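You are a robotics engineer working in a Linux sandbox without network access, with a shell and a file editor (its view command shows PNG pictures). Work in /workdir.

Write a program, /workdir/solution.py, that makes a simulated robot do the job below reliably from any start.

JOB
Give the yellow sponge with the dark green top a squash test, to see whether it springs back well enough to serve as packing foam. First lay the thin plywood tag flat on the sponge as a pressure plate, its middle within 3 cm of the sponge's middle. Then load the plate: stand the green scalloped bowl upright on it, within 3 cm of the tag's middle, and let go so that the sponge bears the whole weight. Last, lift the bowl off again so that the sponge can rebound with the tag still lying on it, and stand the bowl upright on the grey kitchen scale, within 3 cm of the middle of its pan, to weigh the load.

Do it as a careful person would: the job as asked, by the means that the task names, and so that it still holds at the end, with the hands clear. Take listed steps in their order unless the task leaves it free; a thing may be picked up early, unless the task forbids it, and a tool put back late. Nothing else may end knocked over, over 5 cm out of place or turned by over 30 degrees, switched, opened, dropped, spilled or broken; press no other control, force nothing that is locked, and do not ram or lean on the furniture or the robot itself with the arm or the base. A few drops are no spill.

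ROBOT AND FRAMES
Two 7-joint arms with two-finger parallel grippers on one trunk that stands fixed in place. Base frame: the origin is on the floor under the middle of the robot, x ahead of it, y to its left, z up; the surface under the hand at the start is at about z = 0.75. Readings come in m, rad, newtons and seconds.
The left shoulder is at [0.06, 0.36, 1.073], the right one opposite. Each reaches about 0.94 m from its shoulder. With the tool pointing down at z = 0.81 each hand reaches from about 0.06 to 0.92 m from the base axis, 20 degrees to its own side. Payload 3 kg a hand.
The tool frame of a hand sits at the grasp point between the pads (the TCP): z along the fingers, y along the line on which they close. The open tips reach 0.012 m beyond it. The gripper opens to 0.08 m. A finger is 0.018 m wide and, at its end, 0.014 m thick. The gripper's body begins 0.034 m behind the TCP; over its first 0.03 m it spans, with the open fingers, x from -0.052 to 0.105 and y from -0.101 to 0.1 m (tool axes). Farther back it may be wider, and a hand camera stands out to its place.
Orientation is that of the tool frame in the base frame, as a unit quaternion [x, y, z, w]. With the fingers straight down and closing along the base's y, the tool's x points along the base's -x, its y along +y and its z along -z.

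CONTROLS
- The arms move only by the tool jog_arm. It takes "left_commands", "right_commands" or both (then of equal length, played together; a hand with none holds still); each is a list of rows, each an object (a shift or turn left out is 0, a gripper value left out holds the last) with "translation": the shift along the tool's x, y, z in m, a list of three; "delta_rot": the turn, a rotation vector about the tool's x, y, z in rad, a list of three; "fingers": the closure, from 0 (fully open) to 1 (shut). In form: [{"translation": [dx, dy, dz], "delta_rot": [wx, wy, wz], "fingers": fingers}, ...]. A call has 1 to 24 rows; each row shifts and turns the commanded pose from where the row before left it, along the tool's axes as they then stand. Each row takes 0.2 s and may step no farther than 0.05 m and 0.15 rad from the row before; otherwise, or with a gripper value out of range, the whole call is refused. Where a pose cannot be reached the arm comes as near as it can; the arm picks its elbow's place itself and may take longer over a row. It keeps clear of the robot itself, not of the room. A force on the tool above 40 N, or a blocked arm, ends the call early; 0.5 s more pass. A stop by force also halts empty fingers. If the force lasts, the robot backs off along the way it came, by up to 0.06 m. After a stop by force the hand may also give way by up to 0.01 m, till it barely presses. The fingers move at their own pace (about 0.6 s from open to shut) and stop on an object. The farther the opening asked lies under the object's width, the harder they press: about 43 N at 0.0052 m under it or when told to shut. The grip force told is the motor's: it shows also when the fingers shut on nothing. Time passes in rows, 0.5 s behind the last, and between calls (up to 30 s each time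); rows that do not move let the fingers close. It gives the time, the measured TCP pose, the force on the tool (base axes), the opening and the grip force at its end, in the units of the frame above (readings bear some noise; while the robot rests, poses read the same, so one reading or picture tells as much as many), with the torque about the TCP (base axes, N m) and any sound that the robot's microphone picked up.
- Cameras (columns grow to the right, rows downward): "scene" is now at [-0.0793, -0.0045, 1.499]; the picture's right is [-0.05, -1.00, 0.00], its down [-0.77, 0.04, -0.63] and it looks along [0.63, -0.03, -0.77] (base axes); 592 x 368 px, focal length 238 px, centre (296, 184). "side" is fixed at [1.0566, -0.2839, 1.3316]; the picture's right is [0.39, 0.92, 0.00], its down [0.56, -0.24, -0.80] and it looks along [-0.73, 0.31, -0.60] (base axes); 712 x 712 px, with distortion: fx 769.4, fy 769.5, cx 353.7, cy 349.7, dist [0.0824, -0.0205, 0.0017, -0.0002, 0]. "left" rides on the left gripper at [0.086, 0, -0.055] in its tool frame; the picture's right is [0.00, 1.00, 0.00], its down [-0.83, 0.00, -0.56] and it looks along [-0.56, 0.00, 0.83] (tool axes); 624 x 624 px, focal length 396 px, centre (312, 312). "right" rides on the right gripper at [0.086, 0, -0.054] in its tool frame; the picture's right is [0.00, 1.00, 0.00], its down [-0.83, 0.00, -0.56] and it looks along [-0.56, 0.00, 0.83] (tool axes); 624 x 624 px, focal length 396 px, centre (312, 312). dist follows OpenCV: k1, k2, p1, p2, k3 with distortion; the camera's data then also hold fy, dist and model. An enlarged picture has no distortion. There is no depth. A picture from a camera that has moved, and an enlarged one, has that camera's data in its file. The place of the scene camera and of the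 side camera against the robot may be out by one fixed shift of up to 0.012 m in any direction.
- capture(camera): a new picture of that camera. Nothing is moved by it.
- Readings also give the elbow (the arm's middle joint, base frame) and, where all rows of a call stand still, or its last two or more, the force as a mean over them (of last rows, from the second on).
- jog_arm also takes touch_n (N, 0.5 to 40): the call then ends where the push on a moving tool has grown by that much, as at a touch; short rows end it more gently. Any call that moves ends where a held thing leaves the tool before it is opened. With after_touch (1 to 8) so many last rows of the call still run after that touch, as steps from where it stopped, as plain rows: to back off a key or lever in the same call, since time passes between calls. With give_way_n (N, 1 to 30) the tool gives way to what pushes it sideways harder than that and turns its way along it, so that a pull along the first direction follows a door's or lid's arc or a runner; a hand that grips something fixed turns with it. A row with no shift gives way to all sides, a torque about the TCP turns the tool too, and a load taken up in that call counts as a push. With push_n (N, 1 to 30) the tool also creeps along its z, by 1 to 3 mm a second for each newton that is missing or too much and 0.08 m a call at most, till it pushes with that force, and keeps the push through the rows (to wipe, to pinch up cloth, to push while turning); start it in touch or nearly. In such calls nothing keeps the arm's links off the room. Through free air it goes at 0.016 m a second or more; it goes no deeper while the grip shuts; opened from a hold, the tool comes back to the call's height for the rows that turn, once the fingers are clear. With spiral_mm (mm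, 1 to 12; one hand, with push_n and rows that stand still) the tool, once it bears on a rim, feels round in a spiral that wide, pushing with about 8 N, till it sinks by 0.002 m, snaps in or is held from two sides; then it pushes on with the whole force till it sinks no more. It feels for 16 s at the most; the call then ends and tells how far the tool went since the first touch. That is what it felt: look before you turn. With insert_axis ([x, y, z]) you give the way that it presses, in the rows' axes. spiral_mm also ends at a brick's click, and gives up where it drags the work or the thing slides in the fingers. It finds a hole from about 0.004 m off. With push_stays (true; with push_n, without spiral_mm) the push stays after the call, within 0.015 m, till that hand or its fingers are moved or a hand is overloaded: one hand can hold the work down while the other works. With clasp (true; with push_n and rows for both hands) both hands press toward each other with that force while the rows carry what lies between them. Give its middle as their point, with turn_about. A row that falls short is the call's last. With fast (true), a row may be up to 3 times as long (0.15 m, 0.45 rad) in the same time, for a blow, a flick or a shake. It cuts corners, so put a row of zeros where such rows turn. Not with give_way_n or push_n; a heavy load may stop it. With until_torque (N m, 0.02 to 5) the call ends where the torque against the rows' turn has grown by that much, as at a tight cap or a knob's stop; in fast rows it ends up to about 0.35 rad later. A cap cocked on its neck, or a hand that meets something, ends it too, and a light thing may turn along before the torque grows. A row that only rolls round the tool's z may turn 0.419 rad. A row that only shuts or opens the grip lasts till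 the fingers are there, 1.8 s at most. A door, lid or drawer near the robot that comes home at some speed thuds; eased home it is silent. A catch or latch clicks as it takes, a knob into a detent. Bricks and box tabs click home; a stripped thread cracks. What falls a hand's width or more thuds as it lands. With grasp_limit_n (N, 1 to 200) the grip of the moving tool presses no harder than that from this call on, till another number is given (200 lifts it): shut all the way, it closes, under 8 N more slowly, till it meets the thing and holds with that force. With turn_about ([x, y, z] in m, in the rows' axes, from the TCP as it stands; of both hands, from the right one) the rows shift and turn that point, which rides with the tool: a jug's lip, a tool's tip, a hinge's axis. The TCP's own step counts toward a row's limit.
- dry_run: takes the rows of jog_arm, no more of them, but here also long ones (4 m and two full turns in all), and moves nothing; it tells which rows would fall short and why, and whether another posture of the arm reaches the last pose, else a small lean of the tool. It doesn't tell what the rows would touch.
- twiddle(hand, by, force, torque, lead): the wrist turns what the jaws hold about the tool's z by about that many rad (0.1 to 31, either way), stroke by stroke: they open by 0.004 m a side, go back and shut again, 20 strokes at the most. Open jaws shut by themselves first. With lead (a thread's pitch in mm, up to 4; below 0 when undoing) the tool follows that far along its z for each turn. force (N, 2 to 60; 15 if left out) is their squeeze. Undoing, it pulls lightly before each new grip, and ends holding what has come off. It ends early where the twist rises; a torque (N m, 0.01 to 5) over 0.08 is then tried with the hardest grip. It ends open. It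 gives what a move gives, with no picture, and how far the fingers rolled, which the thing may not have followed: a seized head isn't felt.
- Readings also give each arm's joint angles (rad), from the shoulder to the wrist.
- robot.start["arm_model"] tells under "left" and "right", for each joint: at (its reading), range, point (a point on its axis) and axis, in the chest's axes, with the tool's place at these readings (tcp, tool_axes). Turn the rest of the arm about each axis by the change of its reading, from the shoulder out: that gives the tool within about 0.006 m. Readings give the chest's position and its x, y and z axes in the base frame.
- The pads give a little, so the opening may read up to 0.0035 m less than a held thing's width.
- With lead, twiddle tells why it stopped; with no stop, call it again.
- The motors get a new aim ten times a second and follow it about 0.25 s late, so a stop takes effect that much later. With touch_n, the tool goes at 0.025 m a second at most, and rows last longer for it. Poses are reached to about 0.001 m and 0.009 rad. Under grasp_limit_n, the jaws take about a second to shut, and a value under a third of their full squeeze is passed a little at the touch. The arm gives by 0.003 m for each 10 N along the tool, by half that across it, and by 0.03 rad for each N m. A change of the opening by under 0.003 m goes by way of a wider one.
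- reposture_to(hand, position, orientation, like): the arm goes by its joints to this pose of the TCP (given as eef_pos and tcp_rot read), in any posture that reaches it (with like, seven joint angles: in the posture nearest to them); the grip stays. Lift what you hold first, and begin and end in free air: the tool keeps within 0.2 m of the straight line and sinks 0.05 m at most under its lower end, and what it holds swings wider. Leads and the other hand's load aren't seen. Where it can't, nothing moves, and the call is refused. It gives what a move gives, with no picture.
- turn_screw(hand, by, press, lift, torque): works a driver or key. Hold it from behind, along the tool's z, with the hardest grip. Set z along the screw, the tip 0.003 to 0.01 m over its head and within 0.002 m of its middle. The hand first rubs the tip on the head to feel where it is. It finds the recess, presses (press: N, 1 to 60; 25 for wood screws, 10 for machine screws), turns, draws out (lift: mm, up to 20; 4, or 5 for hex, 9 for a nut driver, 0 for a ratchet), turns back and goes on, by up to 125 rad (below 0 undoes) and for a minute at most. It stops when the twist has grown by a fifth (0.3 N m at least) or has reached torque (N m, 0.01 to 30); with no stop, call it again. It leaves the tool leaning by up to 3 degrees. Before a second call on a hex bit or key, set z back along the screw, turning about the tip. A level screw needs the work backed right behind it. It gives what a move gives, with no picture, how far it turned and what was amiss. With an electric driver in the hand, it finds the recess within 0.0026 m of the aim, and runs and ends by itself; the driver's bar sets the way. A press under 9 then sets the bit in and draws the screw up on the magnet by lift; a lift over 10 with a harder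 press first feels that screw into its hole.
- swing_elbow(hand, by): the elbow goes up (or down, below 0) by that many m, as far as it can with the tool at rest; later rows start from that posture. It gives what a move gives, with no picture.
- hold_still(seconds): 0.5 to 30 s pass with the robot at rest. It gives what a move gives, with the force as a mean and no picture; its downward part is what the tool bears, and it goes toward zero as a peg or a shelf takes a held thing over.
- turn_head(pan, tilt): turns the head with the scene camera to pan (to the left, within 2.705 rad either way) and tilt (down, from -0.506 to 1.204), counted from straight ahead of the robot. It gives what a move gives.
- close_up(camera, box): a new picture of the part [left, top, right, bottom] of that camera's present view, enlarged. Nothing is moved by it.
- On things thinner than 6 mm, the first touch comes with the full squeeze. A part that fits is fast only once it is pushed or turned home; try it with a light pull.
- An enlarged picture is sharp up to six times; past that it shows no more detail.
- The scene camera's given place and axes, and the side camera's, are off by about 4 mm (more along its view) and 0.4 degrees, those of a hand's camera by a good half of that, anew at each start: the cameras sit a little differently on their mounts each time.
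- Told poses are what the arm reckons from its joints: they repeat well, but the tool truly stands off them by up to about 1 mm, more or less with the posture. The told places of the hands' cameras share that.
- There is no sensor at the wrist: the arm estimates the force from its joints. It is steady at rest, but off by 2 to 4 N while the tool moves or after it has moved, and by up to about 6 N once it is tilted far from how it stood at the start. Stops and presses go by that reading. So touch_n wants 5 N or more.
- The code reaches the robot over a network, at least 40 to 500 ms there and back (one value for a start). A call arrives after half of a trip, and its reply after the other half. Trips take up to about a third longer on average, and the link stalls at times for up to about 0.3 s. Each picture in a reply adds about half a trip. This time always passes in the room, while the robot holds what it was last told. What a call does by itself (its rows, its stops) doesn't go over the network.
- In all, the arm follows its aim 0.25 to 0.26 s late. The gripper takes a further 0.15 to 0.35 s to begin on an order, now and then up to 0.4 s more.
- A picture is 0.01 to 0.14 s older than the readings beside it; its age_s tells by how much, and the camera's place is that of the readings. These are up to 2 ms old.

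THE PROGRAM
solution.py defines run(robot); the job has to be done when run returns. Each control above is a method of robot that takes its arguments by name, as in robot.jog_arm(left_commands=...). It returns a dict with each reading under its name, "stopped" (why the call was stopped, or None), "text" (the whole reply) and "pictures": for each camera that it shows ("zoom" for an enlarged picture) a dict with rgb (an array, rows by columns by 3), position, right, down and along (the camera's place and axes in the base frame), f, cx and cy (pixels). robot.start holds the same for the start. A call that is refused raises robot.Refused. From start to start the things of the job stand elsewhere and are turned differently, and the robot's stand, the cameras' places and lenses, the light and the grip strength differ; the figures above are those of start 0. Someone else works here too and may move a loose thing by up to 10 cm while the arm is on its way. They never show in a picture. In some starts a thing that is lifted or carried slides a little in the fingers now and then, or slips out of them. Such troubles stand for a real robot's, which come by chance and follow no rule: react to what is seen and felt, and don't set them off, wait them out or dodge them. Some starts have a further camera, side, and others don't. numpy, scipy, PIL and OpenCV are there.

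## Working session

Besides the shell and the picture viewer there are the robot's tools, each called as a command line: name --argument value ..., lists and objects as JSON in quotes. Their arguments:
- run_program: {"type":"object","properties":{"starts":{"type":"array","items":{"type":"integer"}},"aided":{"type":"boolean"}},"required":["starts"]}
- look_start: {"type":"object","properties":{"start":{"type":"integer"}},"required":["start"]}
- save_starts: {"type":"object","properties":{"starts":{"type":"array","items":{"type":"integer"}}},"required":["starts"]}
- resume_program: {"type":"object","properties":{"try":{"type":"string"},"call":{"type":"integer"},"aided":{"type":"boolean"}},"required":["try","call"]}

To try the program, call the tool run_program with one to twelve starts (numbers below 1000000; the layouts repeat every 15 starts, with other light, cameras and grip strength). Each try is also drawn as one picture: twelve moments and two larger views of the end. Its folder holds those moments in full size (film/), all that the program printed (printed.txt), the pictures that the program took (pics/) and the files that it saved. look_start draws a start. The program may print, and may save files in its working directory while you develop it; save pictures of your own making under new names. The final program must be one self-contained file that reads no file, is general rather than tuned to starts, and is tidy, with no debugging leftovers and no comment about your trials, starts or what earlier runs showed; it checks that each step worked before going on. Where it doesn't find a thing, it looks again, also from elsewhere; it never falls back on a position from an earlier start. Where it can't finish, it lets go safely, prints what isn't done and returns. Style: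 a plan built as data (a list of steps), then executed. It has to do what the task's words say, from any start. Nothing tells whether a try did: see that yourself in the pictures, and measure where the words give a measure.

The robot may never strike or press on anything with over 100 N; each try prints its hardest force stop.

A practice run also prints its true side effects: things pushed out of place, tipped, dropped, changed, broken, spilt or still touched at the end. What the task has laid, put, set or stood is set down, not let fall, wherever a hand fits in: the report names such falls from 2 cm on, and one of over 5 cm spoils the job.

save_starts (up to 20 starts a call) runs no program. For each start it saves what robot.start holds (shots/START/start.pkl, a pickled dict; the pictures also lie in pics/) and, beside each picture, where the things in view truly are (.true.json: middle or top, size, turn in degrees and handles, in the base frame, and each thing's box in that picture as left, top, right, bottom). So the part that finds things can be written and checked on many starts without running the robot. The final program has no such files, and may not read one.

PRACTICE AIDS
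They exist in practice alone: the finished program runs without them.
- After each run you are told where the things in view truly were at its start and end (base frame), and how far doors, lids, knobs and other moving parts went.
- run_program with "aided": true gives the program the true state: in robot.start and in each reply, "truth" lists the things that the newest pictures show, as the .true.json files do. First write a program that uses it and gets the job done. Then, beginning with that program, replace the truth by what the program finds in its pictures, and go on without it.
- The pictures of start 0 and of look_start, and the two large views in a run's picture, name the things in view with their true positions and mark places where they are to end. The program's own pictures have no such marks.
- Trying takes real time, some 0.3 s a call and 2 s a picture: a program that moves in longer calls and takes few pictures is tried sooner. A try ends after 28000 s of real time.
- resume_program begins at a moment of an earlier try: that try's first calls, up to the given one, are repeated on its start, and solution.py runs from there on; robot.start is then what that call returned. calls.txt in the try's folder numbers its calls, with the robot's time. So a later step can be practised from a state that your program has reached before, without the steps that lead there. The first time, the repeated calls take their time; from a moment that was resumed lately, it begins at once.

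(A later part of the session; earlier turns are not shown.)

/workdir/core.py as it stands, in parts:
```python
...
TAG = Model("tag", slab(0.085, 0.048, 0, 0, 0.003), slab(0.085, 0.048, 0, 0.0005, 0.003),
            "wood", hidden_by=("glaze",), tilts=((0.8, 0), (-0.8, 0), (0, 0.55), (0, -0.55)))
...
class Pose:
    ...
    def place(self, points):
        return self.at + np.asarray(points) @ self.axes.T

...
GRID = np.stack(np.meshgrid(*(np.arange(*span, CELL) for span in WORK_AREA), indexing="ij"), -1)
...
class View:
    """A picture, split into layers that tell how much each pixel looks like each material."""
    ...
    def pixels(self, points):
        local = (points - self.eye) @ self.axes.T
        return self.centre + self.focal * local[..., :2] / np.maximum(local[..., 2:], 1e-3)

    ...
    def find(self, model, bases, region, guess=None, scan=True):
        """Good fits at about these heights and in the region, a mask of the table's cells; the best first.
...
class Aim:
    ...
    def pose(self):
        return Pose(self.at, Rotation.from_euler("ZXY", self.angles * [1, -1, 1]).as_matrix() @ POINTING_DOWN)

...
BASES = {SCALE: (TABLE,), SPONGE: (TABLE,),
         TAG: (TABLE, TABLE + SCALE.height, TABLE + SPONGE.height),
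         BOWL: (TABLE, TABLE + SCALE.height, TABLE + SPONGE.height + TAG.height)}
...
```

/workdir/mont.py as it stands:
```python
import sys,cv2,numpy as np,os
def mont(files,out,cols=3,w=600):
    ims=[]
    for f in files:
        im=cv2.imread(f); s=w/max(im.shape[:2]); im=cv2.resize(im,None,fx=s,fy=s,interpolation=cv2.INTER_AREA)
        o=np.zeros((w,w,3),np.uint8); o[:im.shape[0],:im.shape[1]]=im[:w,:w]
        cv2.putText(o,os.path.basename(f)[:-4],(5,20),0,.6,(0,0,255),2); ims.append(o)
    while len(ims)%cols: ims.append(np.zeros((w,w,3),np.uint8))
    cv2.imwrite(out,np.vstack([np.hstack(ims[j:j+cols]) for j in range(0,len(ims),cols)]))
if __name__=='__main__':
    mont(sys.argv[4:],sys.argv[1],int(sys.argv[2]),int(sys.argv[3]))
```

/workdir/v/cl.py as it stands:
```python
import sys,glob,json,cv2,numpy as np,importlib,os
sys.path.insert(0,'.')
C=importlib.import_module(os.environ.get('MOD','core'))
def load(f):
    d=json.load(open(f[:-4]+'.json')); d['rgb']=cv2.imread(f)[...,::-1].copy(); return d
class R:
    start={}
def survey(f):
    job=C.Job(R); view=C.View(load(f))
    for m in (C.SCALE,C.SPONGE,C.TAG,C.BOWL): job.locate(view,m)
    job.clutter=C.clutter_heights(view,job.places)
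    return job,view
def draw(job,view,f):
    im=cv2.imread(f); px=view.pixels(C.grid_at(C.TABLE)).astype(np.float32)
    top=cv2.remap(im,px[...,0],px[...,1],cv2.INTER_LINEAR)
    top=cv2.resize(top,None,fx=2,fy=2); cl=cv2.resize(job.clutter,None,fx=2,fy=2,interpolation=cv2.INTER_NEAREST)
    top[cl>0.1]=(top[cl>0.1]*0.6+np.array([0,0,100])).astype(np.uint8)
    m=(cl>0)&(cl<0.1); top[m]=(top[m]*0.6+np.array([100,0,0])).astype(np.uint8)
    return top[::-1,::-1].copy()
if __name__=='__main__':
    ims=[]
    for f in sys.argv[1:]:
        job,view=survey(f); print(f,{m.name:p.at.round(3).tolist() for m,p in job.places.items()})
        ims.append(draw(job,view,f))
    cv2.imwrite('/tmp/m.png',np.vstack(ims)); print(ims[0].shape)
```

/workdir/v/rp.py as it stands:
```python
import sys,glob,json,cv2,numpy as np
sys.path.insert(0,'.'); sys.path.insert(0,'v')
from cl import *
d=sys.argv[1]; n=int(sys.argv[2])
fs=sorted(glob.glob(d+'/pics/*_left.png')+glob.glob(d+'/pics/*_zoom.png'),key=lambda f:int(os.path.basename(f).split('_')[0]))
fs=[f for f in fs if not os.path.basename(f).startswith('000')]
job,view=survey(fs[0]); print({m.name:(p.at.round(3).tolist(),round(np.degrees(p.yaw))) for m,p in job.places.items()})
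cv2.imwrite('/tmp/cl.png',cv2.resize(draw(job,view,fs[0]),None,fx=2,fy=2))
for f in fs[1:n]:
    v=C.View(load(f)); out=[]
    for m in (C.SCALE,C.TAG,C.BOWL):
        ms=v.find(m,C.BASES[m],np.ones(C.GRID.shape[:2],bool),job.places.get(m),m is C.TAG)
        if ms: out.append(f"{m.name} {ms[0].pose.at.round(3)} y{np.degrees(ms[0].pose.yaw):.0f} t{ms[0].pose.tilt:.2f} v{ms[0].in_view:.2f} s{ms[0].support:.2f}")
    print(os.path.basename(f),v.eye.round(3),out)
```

```bash
cd /workdir; cmp core.py solution.py && echo same; for s in 12506 12811; do echo == $s; python v/rp.py runs/055_start$s 12; done
```

```text
same
== 12506
{'scale': ([0.603, -0.152, 0.75], 0), 'sponge': ([0.383, -0.141, 0.75], 12), 'tag': ([0.571, -0.208, 0.768], 2), 'bowl': ([0.58, 0.135, 0.75], 11)}
010_left.png [ 0.484 -0.212  0.965] ['scale [ 0.602 -0.151  0.75 ] y0 t0.00 v0.97 s0.99', 'tag [ 0.735 -0.234  0.795] y-4 t0.23 v1.00 s0.89']
031_zoom.png [-0.08  -0.     1.498] ['scale [ 0.603 -0.152  0.75 ] y-0 t0.00 v1.00 s0.91', 'tag [ 0.547 -0.2    0.799] y3 t0.30 v1.00 s0.75', 'bowl [0.593 0.134 0.735] y20 t0.04 v1.00 s0.82']
036_left.png [ 0.538 -0.234  0.965] ['scale [ 0.603 -0.15   0.75 ] y0 t0.00 v0.66 s0.98', 'tag [ 0.923 -0.205  0.783] y85 t0.10 v1.00 s0.75']
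059_zoom.png [-0.08  -0.     1.498] ['scale [ 0.603 -0.152  0.75 ] y-0 t0.00 v1.00 s0.91', 'tag [ 0.551 -0.203  0.79 ] y2 t0.25 v1.00 s0.74', 'bowl [0.582 0.134 0.746] y16 t0.04 v1.00 s0.74']
061_left.png [0.435 0.15  1.12 ] ['scale [ 0.603 -0.148  0.75 ] y2 t0.00 v0.44 s0.91', 'tag [0.337 0.128 0.745] y90 t0.06 v1.00 s1.00', 'bowl [0.579 0.133 0.747] y19 t0.04 v1.00 s1.00']
064_left.png [ 0.446 -0.083  1.118] ['scale [ 0.601 -0.152  0.75 ] y0 t0.00 v1.00 s0.85', 'tag [0.8   0.058 0.753] y-9 t0.56 v0.56 s0.89', 'bowl [0.576 0.137 0.749] y18 t0.05 v0.40 s1.00']
085_zoom.png [-0.08  -0.     1.498] ['scale [ 0.603 -0.152  0.75 ] y-0 t0.00 v1.00 s0.89', 'tag [ 0.627 -0.201  0.795] y-1 t0.25 v1.00 s0.78']
092_left.png [ 0.538 -0.234  0.964] ['scale [ 0.603 -0.15   0.75 ] y0 t0.00 v0.65 s0.98', 'tag [ 0.92  -0.22   0.785] y90 t0.08 v1.00 s0.70']
115_zoom.png [-0.08  -0.     1.498] ['scale [ 0.603 -0.152  0.75 ] y-0 t0.00 v1.00 s0.93', 'tag [ 0.55  -0.202  0.793] y2 t0.24 v1.00 s0.74', 'bowl [0.591 0.133 0.737] y16 t0.06 v1.00 s0.85']
124_left.png [ 0.54  -0.214  0.965] ['scale [ 0.602 -0.152  0.75 ] y0 t0.00 v0.64 s0.75', 'tag [ 0.925 -0.205  0.782] y87 t0.09 v1.00 s0.71']
147_zoom.png [-0.08  -0.     1.498] ['scale [ 0.603 -0.152  0.75 ] y-0 t0.00 v1.00 s0.94', 'tag [ 0.552 -0.203  0.79 ] y2 t0.25 v1.00 s0.72']
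== 12811
{'scale': ([0.552, -0.106, 0.75], 0), 'sponge': ([0.427, 0.129, 0.75], 94), 'tag': ([0.526, 0.187, 0.75], 90), 'bowl': ([0.643, 0.218, 0.75], 8)}
010_left.png [0.527 0.246 0.947] ['scale [ 0.549 -0.094  0.75 ] y0 t0.00 v0.97 s0.87', 'tag [0.523 0.193 0.744] y90 t0.01 v1.00 s1.00', 'bowl [0.65  0.225 0.743] y12 t0.18 v0.46 s0.89']
014_left.png [0.449 0.127 0.875] ['tag [0.527 0.193 0.744] y91 t0.03 v1.00 s1.00']
024_left.png [0.538 0.201 0.947] ['scale [ 0.55  -0.095  0.75 ] y0 t0.00 v0.94 s0.81', 'bowl [0.64  0.226 0.744] y10 t0.02 v0.23 s0.94']
026_left.png [0.536 0.2   0.886] ['scale [ 0.55  -0.094  0.75 ] y0 t0.00 v0.71 s0.82']
030_left.png [0.612 0.158 0.948] ['tag [0.538 0.275 0.746] y87 t0.05 v0.46 s1.00']
033_left.png [0.659 0.239 0.979] ['tag [0.538 0.273 0.745] y88 t0.05 v1.00 s1.00', 'bowl [0.639 0.223 0.749] y10 t0.06 v0.75 s0.88']
035_left.png [0.66  0.239 0.919] ['tag [0.538 0.272 0.746] y88 t0.04 v1.00 s1.00', 'bowl [0.639 0.224 0.748] y10 t0.03 v0.74 s0.92']
038_left.png [0.66  0.24  1.093] ['scale [ 0.551 -0.097  0.744] y-0 t0.00 v0.23 s0.75', 'tag [0.538 0.273 0.743] y88 t0.07 v1.00 s1.00', 'bowl [0.644 0.224 0.749] y8 t0.13 v0.89 s0.93']
043_zoom.png [-0.08  -0.     1.498] ['scale [ 0.552 -0.106  0.75 ] y-0 t0.00 v1.00 s0.97', 'tag [0.548 0.268 0.744] y87 t0.10 v1.00 s1.00', 'bowl [0.644 0.217 0.748] y8 t0.05 v1.00 s0.72']
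045_left.png [0.434 0.149 1.117] ['scale [ 0.548 -0.102  0.75 ] y0 t0.00 v0.55 s1.00', 'tag [0.539 0.272 0.739] y89 t0.04 v1.00 s1.00', 'bowl [0.639 0.222 0.746] y10 t0.03 v1.00 s0.85']
048_left.png [ 0.446 -0.083  1.118] ['scale [ 0.547 -0.101  0.75 ] y-0 t0.00 v1.00 s0.91', 'tag [ 0.381 -0.396  0.748] y87 t0.12 v0.59 s0.72']
```

```bash
cd /workdir; a=$(ls runs/055_start12506/pics/*_zoom.png runs/055_start12506/pics/*_left.png | grep -v /000 | sort | head -4); b=$(ls runs/055_start12811/pics/*_zoom.png runs/055_start12811/pics/*_left.png | grep -v /000 | sort | head -12); python mont.py /tmp/m.png 4 420 $a $b
```

```text
(no output)
```

View /tmp/m.png

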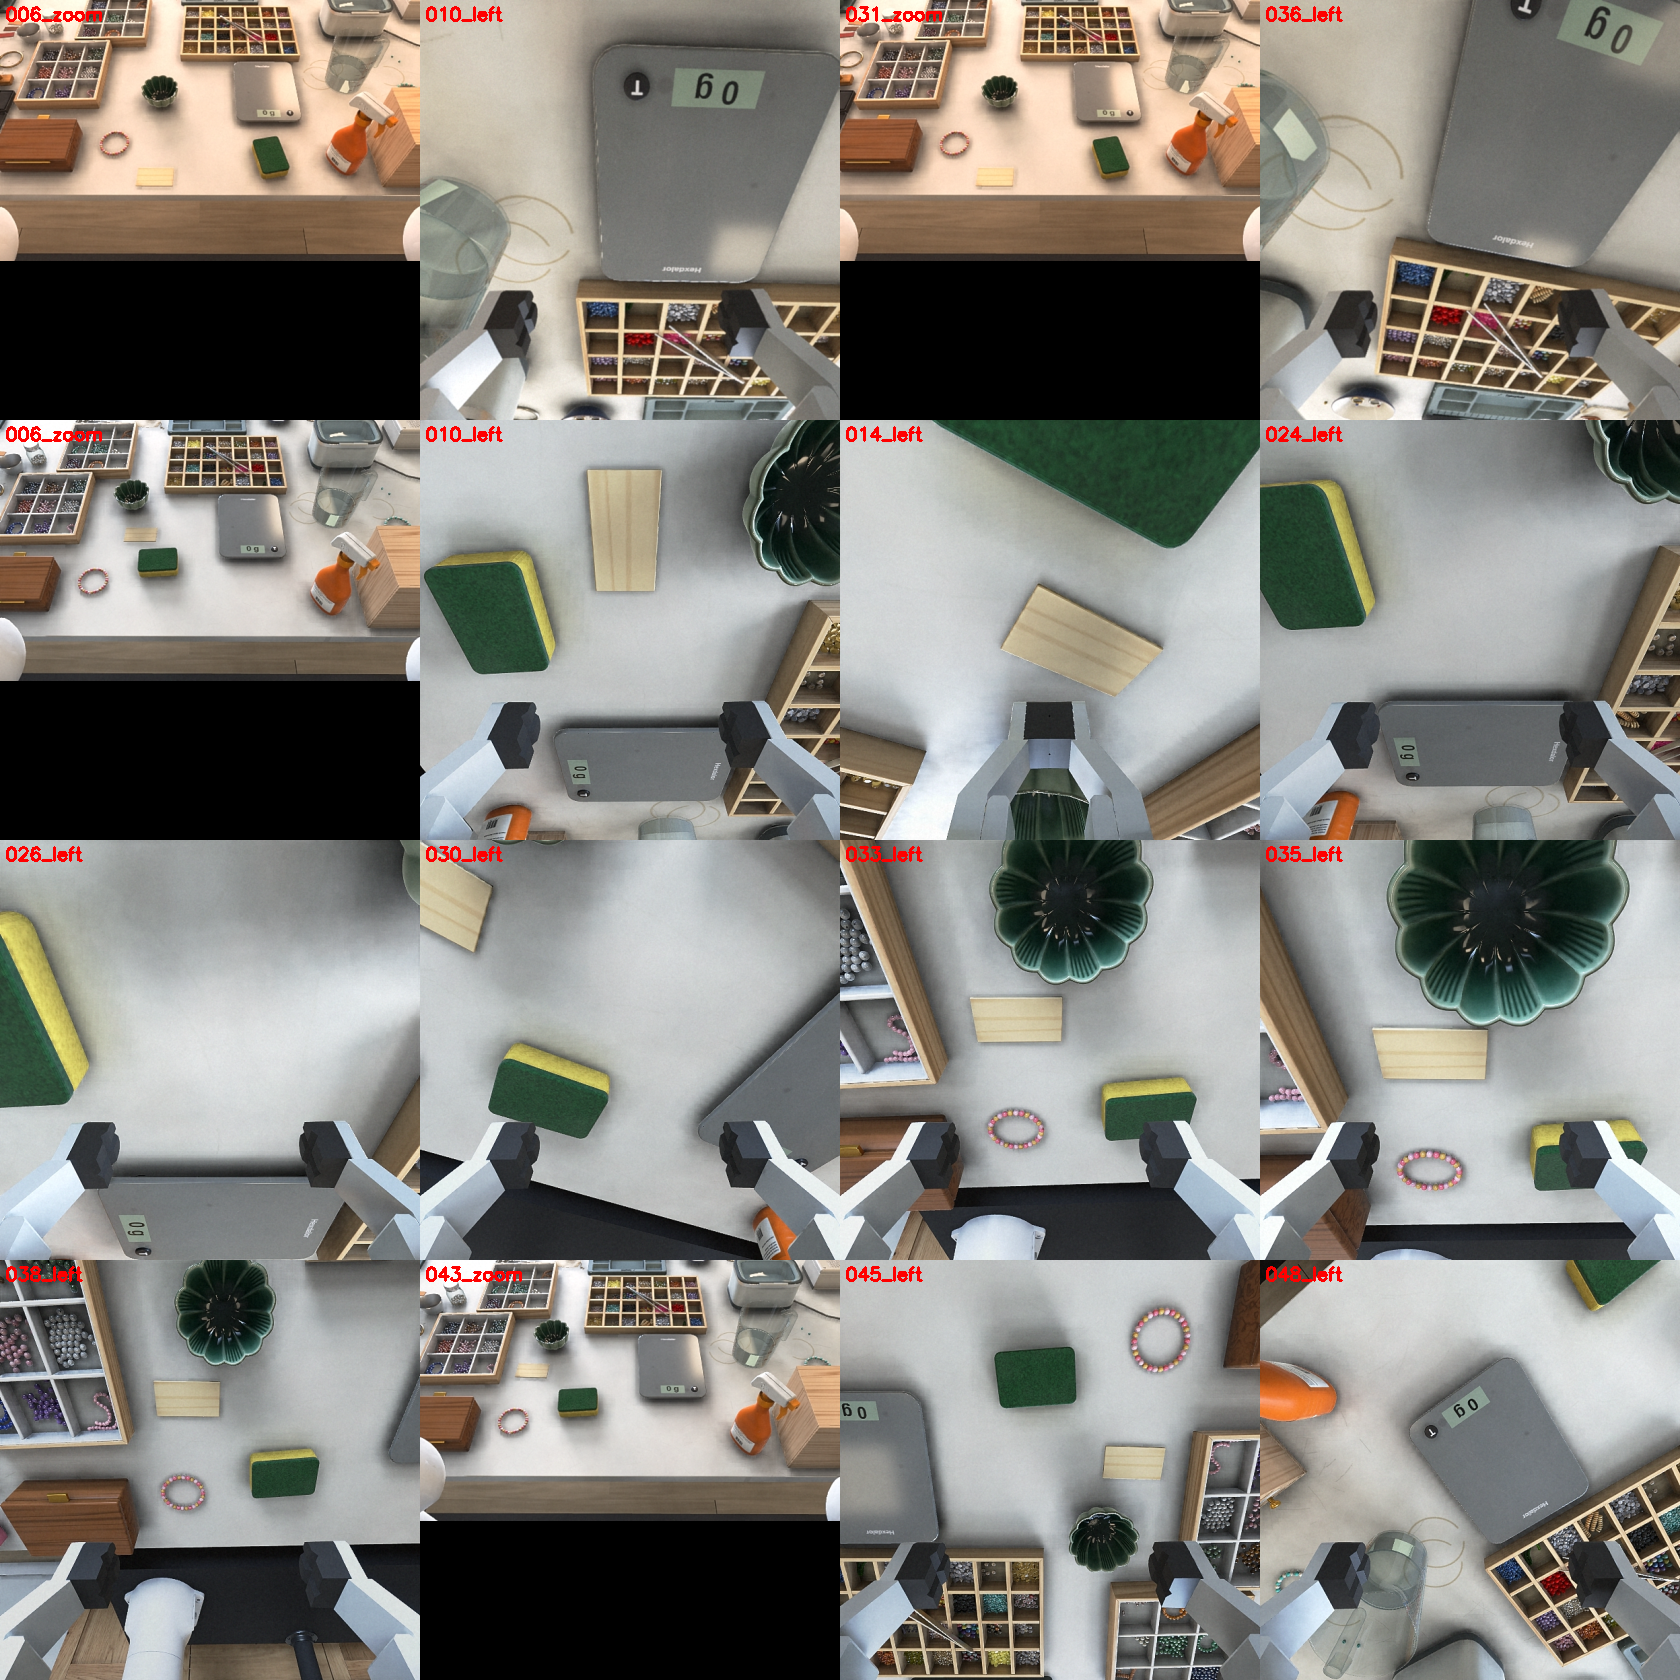

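```bash
cd /workdir; cat > v/lay.py <<'E'
import sys
sys.path.insert(0,'.'); sys.path.insert(0,'v')
from cl import *
ims=[]
for f in sys.argv[1:]:
    v=C.View(load(f)); im=cv2.imread(f)
    ms=v.find(C.TAG,C.BASES[C.TAG],np.ones(C.GRID.shape[:2],bool))
    for m in ms[:4]:
        print(f[5:],m.pose.at.round(3),'t%.2f v%.2f s%.2f'%(m.pose.tilt,m.in_view,m.support))
        cv2.polylines(im,[cv2.convexHull(v.pixels(m.pose.place(C.TAG.face)).astype(np.int32))],True,(255,0,0),1)
    o=np.hstack([im,cv2.cvtColor((v.layers['wood']*255).astype(np.uint8),cv2.COLOR_GRAY2BGR)])
    ims.append(cv2.resize(o,None,fx=(1500 if 'zoom' in f else 750)/o.shape[1],fy=(1500 if 'zoom' in f else 750)/o.shape[1]))
rows=[i for i in ims if i.shape[1]==1500]; s=[i for i in ims if i.shape[1]==750]
if len(s)%2: s.append(s[-1]*0)
rows+=[np.hstack(s[i:i+2]) for i in range(0,len(s),2)]
cv2.imwrite('/tmp/m.png',np.vstack(rows))
E
ls runs/055_start12811/pics/*.png | sed -n 14,20p; python v/lay.py runs/055_start12506/pics/006_zoom.png runs/055_start12506/pics/010_left.png runs/055_start12506/pics/036_left.png $(ls runs/055_start12811/pics/*_left.png | sed -n 12,13p)
```

```text
runs/055_start12811/pics/038_left.png
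runs/055_start12811/pics/042_scene.png
runs/055_start12811/pics/043_zoom.png
runs/055_start12811/pics/045_left.png
runs/055_start12811/pics/048_left.png
runs/055_start12811/pics/050_left.png
runs/055_start12811/pics/053_left.png
055_start12506/pics/006_zoom.png [ 0.551 -0.202  0.791] t0.25 v1.00 s0.76
055_start12506/pics/006_zoom.png [ 0.548 -0.201  0.797] t0.27 v1.00 s0.76
055_start12506/pics/006_zoom.png [ 0.643 -0.206  0.782] t0.28 v1.00 s0.75
055_start12506/pics/010_left.png [ 0.735 -0.234  0.795] t0.23 v1.00 s0.89
055_start12506/pics/010_left.png [ 0.895 -0.234  0.795] t0.15 v1.00 s0.82
055_start12506/pics/036_left.png [ 0.923 -0.205  0.783] t0.10 v1.00 s0.75
055_start12811/pics/053_left.png [0.536 0.275 0.747] t0.09 v0.41 s1.00
055_start12811/pics/053_left.png [0.537 0.274 0.752] t0.13 v0.41 s1.00
055_start12811/pics/053_left.png [0.54  0.271 0.759] t0.16 v0.41 s1.00
055_start12811/pics/053_left.png [0.54  0.271 0.763] t0.22 v0.40 s1.00
```

View /tmp/m.png

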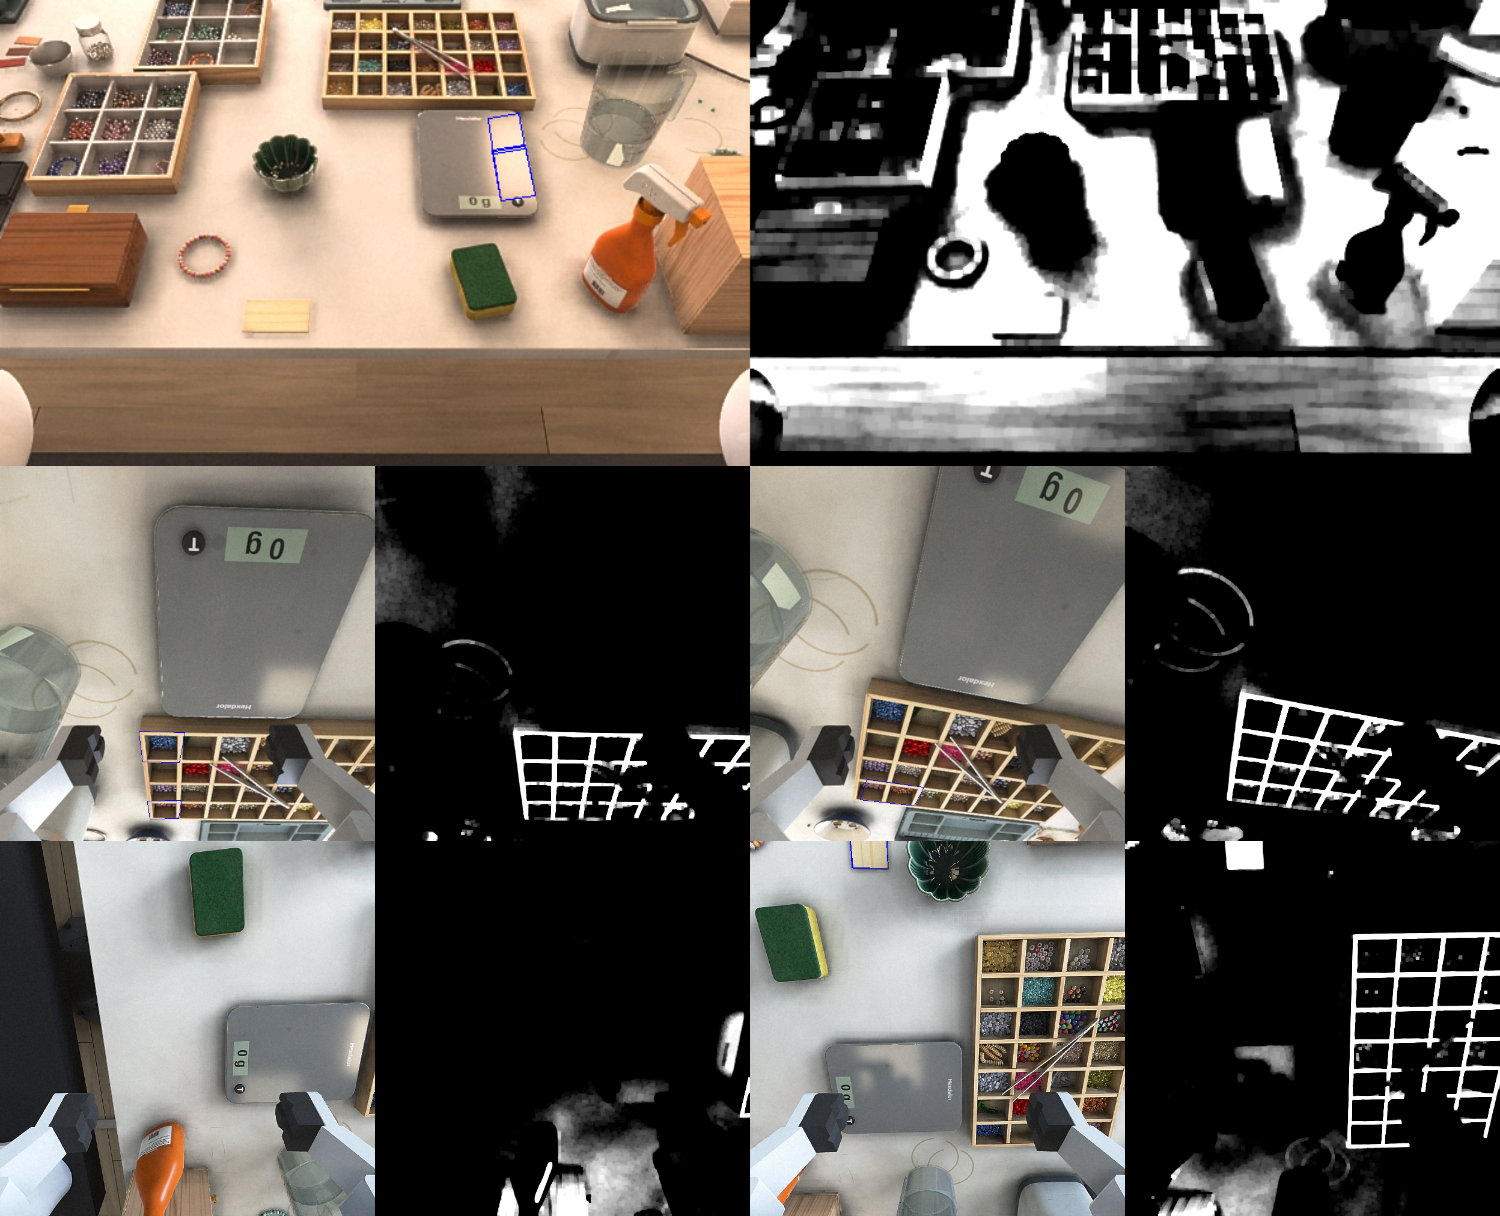

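```bash
cd /workdir; for s in 055_start12811 055_start12689 044_start11225; do echo == $s; grep -n -i -E "stop|force" runs/$s/calls.txt | head -5 | cut -c1-250; done; sed -n 9,20p runs/055_start12811/calls.txt | cut -c1-200; ls runs/055_start12689/film; ls runs/*/log.txt | wc -l; cat lg2.sh; sed -n 1,60p dev_solution.py | tail -45 | cut -c1-170; tail -50 wrap.py | cut -c1-170
```

```text
== 055_start12811
== 055_start12689
== 044_start11225
9 16.9 s jog_arm
10 17.9 s jog_arm
11 18.0 s capture
12 18.8 s jog_arm
13 20.6 s jog_arm
14 24.4 s jog_arm
15 25.6 s jog_arm
16 27.6 s jog_arm
17 27.7 s dry_run
18 32.4 s jog_arm
19 32.5 s capture
20 34.3 s jog_arm
00_0s.png
01_6s.png
02_18s.png
03_29s.png
04_43s.png
05_55s.png
06_60s.png
07_71s.png
08_82s.png
09_94s.png
10_106s.png
11_116s.png
95
#!/bin/bash
# lg2.sh run t_from t_to pattern-of-things-to-drop
awk -v a=$2 -v b=$3 '{ if (match($0,/ t= *[0-9.]+/)) t=substr($0,RSTART+3,RLENGTH-3)+0; if (t>=a && t<=b) print }' runs/$1/log.txt | grep -v -E "see ($4)|capture" | grep -v "dry_run.*Fz=[-0-9.]*$" | sed -E 's/ [a-z_\/]*\/([a-z_]+\/[a-z_]+) / \1 /; s/cpu=[0-9.]+ //; s/jog_arm //; s/ +/ /g; s/([^0-9])0\.([0-9])/\1.\2/g; s/gap=[.0-9]*//; s/t= ?[0-9.]+ //; s/Fz=[-0-9.]+//; s/STOP:.*/STOP/' | sed -E "s/\|($5)[^|]*//g" | cut -c1-130
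import sys; sys.path.insert(0,'/workdir')
import wrap
def run(robot):
    core,P=wrap.load(robot)
    core.run(P)
            if name!='dry_run':
              for n in ['plywood gift tag','green scalloped bowl','sponge']:
                t=s.T.get(n)
                if t and 'truth' in rep: o+=f" |{n[-4:]} {t['centre']} {t.get('yaw','')} {t.get('tilt','')}"
            if rep.get('stopped'): o+=' STOP:'+rep['stopped'][:110]
            if rep.get('heard'): o+=' HEARD:'+str(rep['heard'])
            s.w(o)
            if rep.get('pictures') and s.save:
                d={k:v for k,v in rep.items()}; d['last']={k:v for k,v in l.items() if k not in('pictures','truth','arm_model')}; d['where']=fr
                pickle.dump(d,open(f'{s.n:03d}.pkl','wb'))
            s.t=time.process_time()
            return rep
        return call
def instrument(core,P):
    loc=core.Job.locate
    NM={'tag':'plywood gift tag','bowl':'green scalloped bowl','sponge':'sponge','scale':'kitchen scale'}
    def locate(job,view,model,anywhere=True):
        ok=loc(job,view,model,anywhere)
        if ok or anywhere:
            o=f'      see {model.name} {ok}'
            if ok:
                p=job.places[model]; o+=f' {p.at.round(4).tolist()} yaw {np.degrees(p.yaw):.0f} tilt {np.degrees(p.tilt):.0f}'
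                t=P.T.get(NM[model.name])
                if t: 
                    e=np.hypot(*(p.at[:2]-t['centre'][:2]))*1000; o+=f' err {e:.1f}'+(' BIG' if e>8 and view.eye[2]<1.4 else '')
            P.w(o)
        return ok
    core.Job.locate=locate
    ch=core.Job.choose
    def choose(job,*a,**k):
        m=ch(job,*a,**k); P.w('      choose',m.hold.offset,m.hold.opening,'take %.0f put %.0f room %.3f'%(np.degrees(m.take.yaw),np.degrees(m.put.yaw),m.take.room)+' putr
    core.Job.choose=choose
    sl=core.Job.free_tag
    def slide(job):
        w='push' if job.places[core.TAG].leans else 'slide'
        builtins.print('t=%.0f'%P.last['time_s'],w); P.w('##',w); return sl(job)
    core.Job.free_tag=slide
    un=core.Job.unsnag_tag
    def uns(job): builtins.print('t=%.0f'%P.last['time_s'],'unsnag'); return un(job)
    core.Job.unsnag_tag=uns
    def pr(*a):
        P.w('##',*a)
        if not str(a[0]).startswith('done'): builtins.print('t=%.0f'%P.last['time_s'],' '.join(map(str,a)).replace('setback: the ','')[:60])
    core.print=pr
def load(robot):
    sys.path.insert(0,'/workdir')
    sys.modules.pop('core',None)
    import core
    P=Proxy(robot); instrument(core,P)
    return core,P
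```

```bash
cd /workdir; cat runs/055_start12689/calls.txt | sed -n 1,62p | awk '{printf "%s %s %s; ", $1,$2,$4}'; python mont.py /tmp/m.png 6 280 $(ls runs/055_start12689/pics/*_left.png | grep -v /000 | head -12)
```

```text
1 2.0 jog_arm; 2 5.2 jog_arm; 3 6.4 turn_head; 4 6.5 capture; 5 6.8 close_up; 6 7.7 dry_run; 7 11.9 jog_arm; 8 12.0 capture; 9 14.3 jog_arm; 10 15.3 jog_arm; 11 15.4 capture; 12 16.4 jog_arm; 13 18.2 jog_arm; 14 20.4 jog_arm; 15 24.0 jog_arm; 16 26.1 jog_arm; 17 26.2 dry_run; 18 28.5 jog_arm; 19 28.6 capture; 20 29.0 dry_run; 21 30.3 jog_arm; 22 30.4 capture; 23 31.6 jog_arm; 24 33.4 jog_arm; 25 35.7 jog_arm; 26 36.5 jog_arm; 27 38.5 jog_arm; 28 39.7 jog_arm; 29 42.7 jog_arm; 30 42.9 capture; 31 44.0 jog_arm; 32 45.9 jog_arm; 33 47.4 jog_arm; 34 49.2 jog_arm; 35 49.3 capture; 36 50.0 dry_run; 37 52.4 jog_arm; 38 52.5 capture; 39 52.8 dry_run; 40 54.0 jog_arm; 41 54.1 capture; 42 55.2 jog_arm; 43 57.3 jog_arm; 44 58.5 jog_arm; 45 59.7 jog_arm; 46 60.5 jog_arm; 47 60.7 dry_run; 48 61.8 jog_arm; 49 61.9 capture; 50 62.4 dry_run; 51 63.9 jog_arm; 52 64.0 capture; 53 64.4 dry_run; 54 65.6 jog_arm; 55 65.7 capture; 56 66.8 jog_arm; 57 68.9 jog_arm; 58 70.1 jog_arm; 59 71.1 jog_arm; 60 74.7 jog_arm; 61 74.8 capture; 62 76.2 jog_arm; 
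```

View /tmp/m.png

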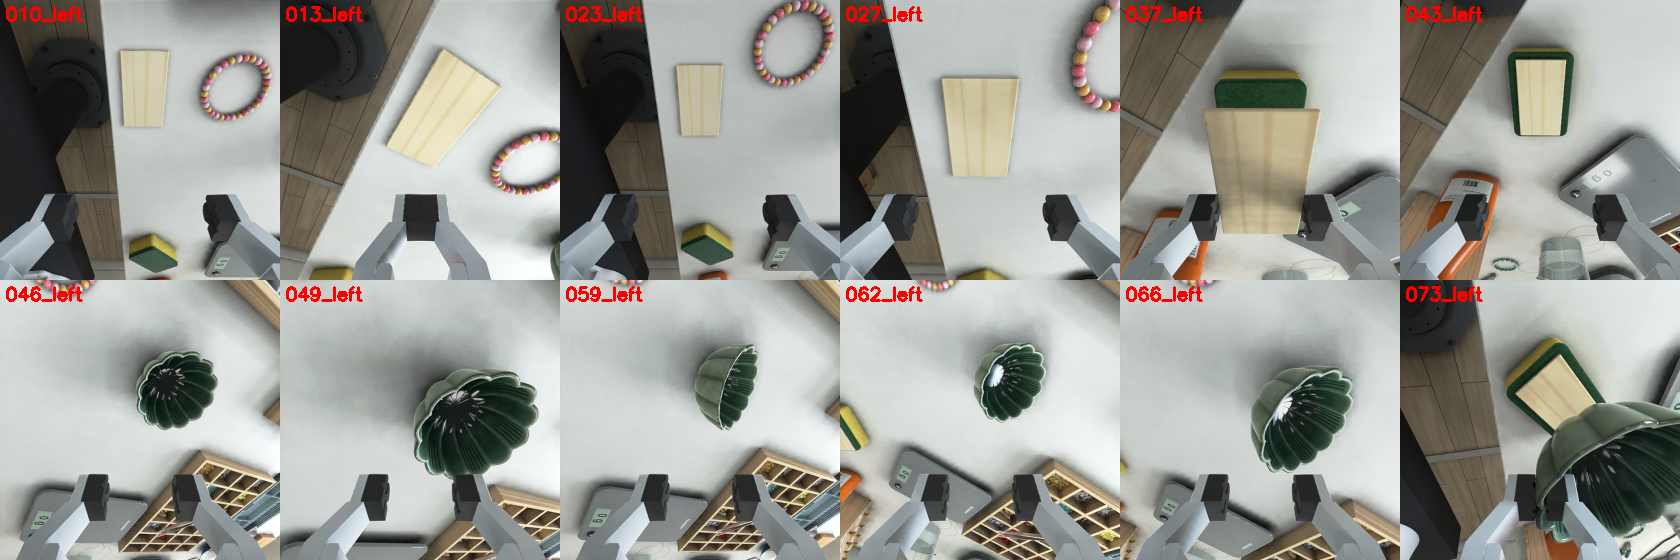

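```bash
cd /workdir; cat > text_solution.py <<'E'
def run(robot):
    s=robot.start
    print(s['stopped'], s['left_eef_pos'], s['left_wrist_force'])
E
cp text_solution.py solution.py; grep -h -A7 "## slide" runs/*/log.txt | grep -E "land|push_n|feel" | sed -E 's/\|.*STOP/ STOP/; s/\|.*//' | cut -c1-170 | head -30
```

```text
 22 t=  41.9 cpu=0.00 jog_arm transfer/approach/slide_tag/feel l[0.5216, 0.1287, 0.7653] yaw=26 gap=0.0000 Fz=-0.2  STOP:stopped in row 12 (left hand): the force on the t
 47 t=  84.6 cpu=0.00 jog_arm transfer/approach/slide_tag/feel l[0.4232, -0.0673, 0.7653] yaw=-109 gap=0.0000 Fz=-0.2  STOP:stopped in row 21 (left hand): the force on th
 15 t=  25.9 cpu=0.00 jog_arm transfer/approach/slide_tag/feel l[0.3306, 0.2346, 0.7655] yaw=60 gap=0.0000 Fz=-0.2  STOP:stopped in row 12 (left hand): the force on the t
 31 t=  48.8 cpu=0.00 jog_arm transfer/approach/slide_tag/feel l[0.318, -0.0648, 0.7913] yaw=-40 gap=0.0000 Fz=3.0 
 32 t=  53.5 cpu=0.00 jog_arm transfer/approach/slide_tag/feel l[0.319, -0.0434, 0.7652] yaw=-40 gap=0.0000 Fz=1.5  STOP:stopped in row 19 (left hand): the force on the t
105 t= 165.1 cpu=0.00 jog_arm transfer/approach/slide_tag/feel l[0.3554, -0.1493, 0.8002] yaw=-142 gap=0.0000 Fz=0.2 
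 21 t=  25.9 cpu=0.00 jog_arm transfer/approach/slide_tag/feel l[0.5625, 0.029, 0.7686] yaw=12 gap=0.0000 Fz=0.0 
 22 t=  26.7 cpu=0.00 jog_arm transfer/approach/slide_tag/land/feel l[0.561, 0.0281, 0.769] yaw=12 gap=0.0000 Fz=-0.4 
 51 t=  65.9 cpu=0.00 jog_arm transfer/approach/slide_tag/feel l[0.3166, -0.0081, 0.7923] yaw=-69 gap=0.0000 Fz=4.4 
 52 t=  68.0 cpu=0.00 jog_arm transfer/approach/slide_tag/land/feel l[0.3167, 0.0039, 0.7813] yaw=-69 gap=0.0000 Fz=0.4  STOP:stopped in row 8 (left hand): the force on t
 31 t=  50.9 cpu=0.00 jog_arm transfer/approach/slide_tag/land/feel l[0.5506, -0.0475, 0.7874] yaw=172 gap=0.0000 Fz=2.8  STOP:stopped in row 11 (left hand): the force on
 42 t=  71.6 cpu=0.00 jog_arm transfer/approach/slide_tag/land/feel l[0.5021, 0.0036, 0.7739] yaw=-104 gap=0.0000 Fz=1.7  STOP:stopped in row 9 (left hand): the force on 
 54 t=  94.1 cpu=0.00 jog_arm transfer/approach/slide_tag/land/feel l[0.5135, 0.0086, 0.7737] yaw=-105 gap=0.0000 Fz=2.8  STOP:stopped in row 8 (left hand): the force on 
 65 t= 116.5 cpu=0.00 jog_arm transfer/approach/slide_tag/land/feel l[0.5195, -0.0032, 0.7681] yaw=-38 gap=0.0000 Fz=0.7 
 66 t= 118.7 cpu=0.00 jog_arm transfer/approach/slide_tag/land/feel l[0.5197, -0.0031, 0.7657] yaw=-38 gap=0.0000 Fz=1.2  STOP:stopped in row 6 (left hand): the force on 
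102 t= 183.4 cpu=0.00 jog_arm transfer/approach/slide_tag/land/feel l[0.4738, -0.0208, 0.7724] yaw=-74 gap=0.0000 Fz=1.1  STOP:stopped in row 14 (left hand): the force on
113 t= 206.7 cpu=0.00 jog_arm transfer/approach/slide_tag/land/feel l[0.4312, -0.0319, 0.7675] yaw=-73 gap=0.0000 Fz=1.1 
114 t= 208.9 cpu=0.00 jog_arm transfer/approach/slide_tag/land/feel l[0.4317, -0.0324, 0.7658] yaw=-73 gap=0.0000 Fz=0.1  STOP:stopped in row 6 (left hand): the force on 
 54 t=  91.2 cpu=0.00 jog_arm transfer/approach/slide_tag/land/feel l[0.3924, -0.1197, 0.7795] yaw=-39 gap=0.0000 Fz=1.1  STOP:stopped in row 13 (left hand): the force on
 85 t= 147.0 cpu=0.00 jog_arm transfer/approach/slide_tag/land/feel l[0.4926, -0.1264, 0.7718] yaw=-99 gap=0.0000 Fz=1.7  STOP:stopped in row 11 (left hand): the force on
 95 t= 166.5 cpu=0.00 jog_arm transfer/approach/slide_tag/land/feel l[0.4918, -0.126, 0.7716] yaw=-103 gap=0.0000 Fz=1.1  STOP:stopped in row 11 (left hand): the force on
105 t= 185.9 cpu=0.00 jog_arm transfer/approach/slide_tag/land/feel l[0.4907, -0.127, 0.7721] yaw=-72 gap=0.0000 Fz=2.1  STOP:stopped in row 11 (left hand): the force on 
115 t= 204.3 cpu=0.00 jog_arm transfer/approach/slide_tag/land/feel l[0.4773, -0.1321, 0.77] yaw=-76 gap=0.0000 Fz=3.3 
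126 t= 224.4 cpu=0.00 jog_arm transfer/approach/slide_tag/land/feel l[0.4929, -0.121, 0.7673] yaw=-71 gap=0.0000 Fz=-0.2 
138 t= 245.1 cpu=0.00 jog_arm transfer/approach/slide_tag/land/feel l[0.4935, -0.1572, 0.7686] yaw=-101 gap=0.0000 Fz=0.8 
149 t= 264.9 cpu=0.00 jog_arm transfer/approach/slide_tag/land/feel l[0.4724, -0.158, 0.7677] yaw=-101 gap=0.0000 Fz=1.8 
150 t= 267.8 cpu=0.00 jog_arm transfer/approach/slide_tag/land/feel l[0.4724, -0.1581, 0.7656] yaw=-101 gap=0.0000 Fz=1.3  STOP:stopped in row 9 (left hand): the force on
160 t= 283.7 cpu=0.00 jog_arm transfer/approach/slide_tag/land/feel l[0.4949, -0.1576, 0.7674] yaw=-101 gap=0.0000 Fz=1.5 
171 t= 301.9 cpu=0.00 jog_arm transfer/approach/slide_tag/land/feel l[0.4723, -0.1581, 0.7676] yaw=-100 gap=0.0000 Fz=1.7 
172 t= 303.9 cpu=0.00 jog_arm transfer/approach/slide_tag/land/feel l[0.4726, -0.1581, 0.7658] yaw=-100 gap=0.0000 Fz=2.6  STOP:stopped in row 5 (left hand): the force on
```

resume_program --try "055_start12689" --call 15 --aided true

```text
start 12689: the program ran to its end; ended at 24 s after 0 calls; force stops 0; side effects: ply tag is still touched; picture: runs/056_start12689/film.png
truly, at the start (base frame, m): plywood gift tag middle [0.33, 0.236, 0.751], turned 90.0 degrees; sponge middle [0.358, -0.113, 0.766]; green scalloped bowl middle [0.585, 0.178, 0.775], turned 62.0 degrees; kitchen scale pan top [0.618, -0.15, 0.768], turned -90.0 degrees; measuring jug middle [0.65, -0.39, 0.822], turned -70.0 degrees; kitchen scale tare button middle [0.514, -0.205, 0.769], slid to -0.0 (shut 0.0, open 0.002); kitchen scale middle [0.6, -0.15, 0.759], turned -90.0 degrees; glue remover spray trigger middle [0.343, -0.33, 0.93], turned to -0.0 degrees (shut 0.0, open 20.0); glue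 remover spray middle [0.37, -0.315, 0.862], turned 30.0 degrees; pink bead strand middle [0.573, 0.332, 0.759]; green bead strand middle [0.746, -0.183, 0.758]; ash gem box middle [0.661, 0.41, 0.769], turned 91.0 degrees; green bead strand middle [0.757, -0.199, 0.756]; toggles drawer middle [0.389, -0.449, 0.884], slid to 0.0 (shut 0.0, open 0.11); blue bead strand middle [0.581, 0.477, 0.76]; jewellery box lid middle [0.405, 0.41, 0.806], turned to -0.0 degrees (shut 0.0, open 100.0)
truly, at the end (base frame, m): plywood gift tag middle [0.341, 0.181, 0.751], turned 91.0 degrees; sponge middle [0.358, -0.113, 0.766]; green scalloped bowl middle [0.585, 0.178, 0.775], turned 62.0 degrees; kitchen scale pan top [0.618, -0.15, 0.768], turned -90.0 degrees; beaded wire bangle middle [0.43, 0.24, 0.753], turned 90.0 degrees; toggles drawer middle [0.389, -0.449, 0.884], slid to 0.0 (shut 0.0, open 0.11); glue remover spray trigger middle [0.343, -0.33, 0.93], turned to -0.0 degrees (shut 0.0, open 20.0); walnut jewellery box middle [0.405, 0.41, 0.775], turned 90.0 degrees; jewellery box lid middle [0.405, 0.41, 0.806], turned to -0.0 degrees (shut 0.0, open 100.0); steel hoops drawer middle [0.389, -0.556, 0.884], slid to 0.0 (shut 0.0, open 0.11); pink bead strand middle [0.573, 0.332, 0.759]; wood beads drawer middle [0.389, -0.449, 0.828], slid to 0.0 (shut 0.0, open 0.11); brass wire drawer middle [0.389, -0.556, 0.828], slid to 0.0 (shut 0.0, open 0.11); glue remover spray middle [0.37, -0.315, 0.862], turned 30.0 degrees; star charms drawer middle [0.389, -0.664, 0.884], slid to 0.0 (shut 0.0, open 0.11); findings chest middle [0.385, -0.61, 0.837], turned 90.0 degrees
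truly, parts that move: kitchen scale tare button slides from 0 (shut) to 2 (open) mm: -0 at the start, -0 to -0 on the way, -0 at the end; glue remover spray trigger turns from 0 (shut) to 20 (open) degrees: -0 at the start, -0 to -0 on the way, -0 at the end; toggles drawer slides from 0 (shut) to 110 (open) mm: 0 at the start, 0 to 0 on the way, 0 at the end; jewellery box lid turns from 0 (shut) to 100 (open) degrees: -0 at the start, -0 to -0 on the way, -0 at the end; steel hoops drawer slides from 0 (shut) to 110 (open) mm: 0 at the start, 0 to 0 on the way, 0 at the end; wood beads drawer slides from 0 (shut) to 110 (open) mm: 0 at the start, 0 to 0 on the way, 0 at the end; brass wire drawer slides from 0 (shut) to 110 (open) mm: 0 at the start, 0 to 0 on the way, 0 at the end; repairs drawer slides from 0 (shut) to 110 (open) mm: 0 at the start, 0 to 0 on the way, 0 at the end
None [0.3428, 0.1522, 0.7651] [-1.3, 4.0, 8.2]
```

resume_program --try "055_start12811" --call 15 --aided true

```text
start 12811: the program ran to its end; ended at 26 s after 0 calls; force stops 1, the hardest at 40 N; side effects: none; picture: runs/057_start12811/film.png
truly, at the start (base frame, m): plywood gift tag middle [0.525, 0.193, 0.751], turned 90.0 degrees; sponge middle [0.425, 0.135, 0.766]; green scalloped bowl middle [0.639, 0.225, 0.775], turned -177.0 degrees; kitchen scale pan top [0.568, -0.1, 0.768], turned -90.0 degrees; pink bead strand middle [0.523, 0.382, 0.759]; kitchen scale middle [0.55, -0.1, 0.759], turned -90.0 degrees; kitchen scale tare button middle [0.464, -0.155, 0.769], slid to -0.0 (shut 0.0, open 0.002); ash gem box middle [0.611, 0.46, 0.769], turned 91.0 degrees; jewellery box lid middle [0.355, 0.46, 0.806], turned to -0.0 degrees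 (shut 0.0, open 100.0); green bead strand middle [0.696, -0.132, 0.758]; blue bead strand middle [0.531, 0.527, 0.76]; green bead strand middle [0.707, -0.149, 0.756]; peach bead strand middle [0.706, -0.052, 0.759]; measuring jug middle [0.6, -0.34, 0.822], turned -70.0 degrees; peach bead strand middle [0.708, -0.041, 0.757]; peach bead strand middle [0.713, -0.035, 0.757]
truly, at the end (base frame, m): plywood gift tag middle [0.539, 0.271, 0.751], turned 88.0 degrees; sponge middle [0.425, 0.135, 0.766]; green scalloped bowl middle [0.639, 0.225, 0.775], turned -177.0 degrees; kitchen scale pan top [0.568, -0.1, 0.768], turned -90.0 degrees; beaded wire bangle middle [0.38, 0.29, 0.753], turned 90.0 degrees; gold heart bead middle [0.705, 0.062, 0.756], turned -100.0 degrees; pink bead strand middle [0.523, 0.382, 0.759]; gold heart bead middle [0.706, 0.05, 0.756], turned -70.0 degrees; gold heart bead middle [0.72, 0.061, 0.756], turned -110.0 degrees; gold heart bead middle [0.716, 0.044, 0.756], turned -80.0 degrees; gold heart bead middle [0.722, 0.051, 0.756], turned -90.0 degrees; gold heart bead middle [0.724, 0.044, 0.756], turned -120.0 degrees; heart print bead middle [0.756, 0.108, 0.756], turned 170.0 degrees; heart print bead middle [0.757, 0.114, 0.756], turned 120.0 degrees; heart print bead middle [0.762, 0.124, 0.756], turned 60.0 degrees; heart print bead middle [0.757, 0.101, 0.756], turned 50.0 degrees
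truly, parts that move: kitchen scale tare button slides from 0 (shut) to 2 (open) mm: -0 at the start, -0 to -0 on the way, -0 at the end; jewellery box lid turns from 0 (shut) to 100 (open) degrees: -0 at the start, -0 to -0 on the way, -0 at the end; glue remover spray trigger turns from 0 (shut) to 20 (open) degrees: -0 at the start, -0 to -0 on the way, -0 at the end
stopped in row 3 (left hand): the force on the tool passed its limit at 40 N (the readings are from after the stop); the commanded pose is now the measured one [0.5244, 0.1663, 0.7618] [-0.8, -1.3, -1.2]
```

```bash
cd /workdir; cp solution_v8.py.txt solution.py
```

```text
(no output)
```

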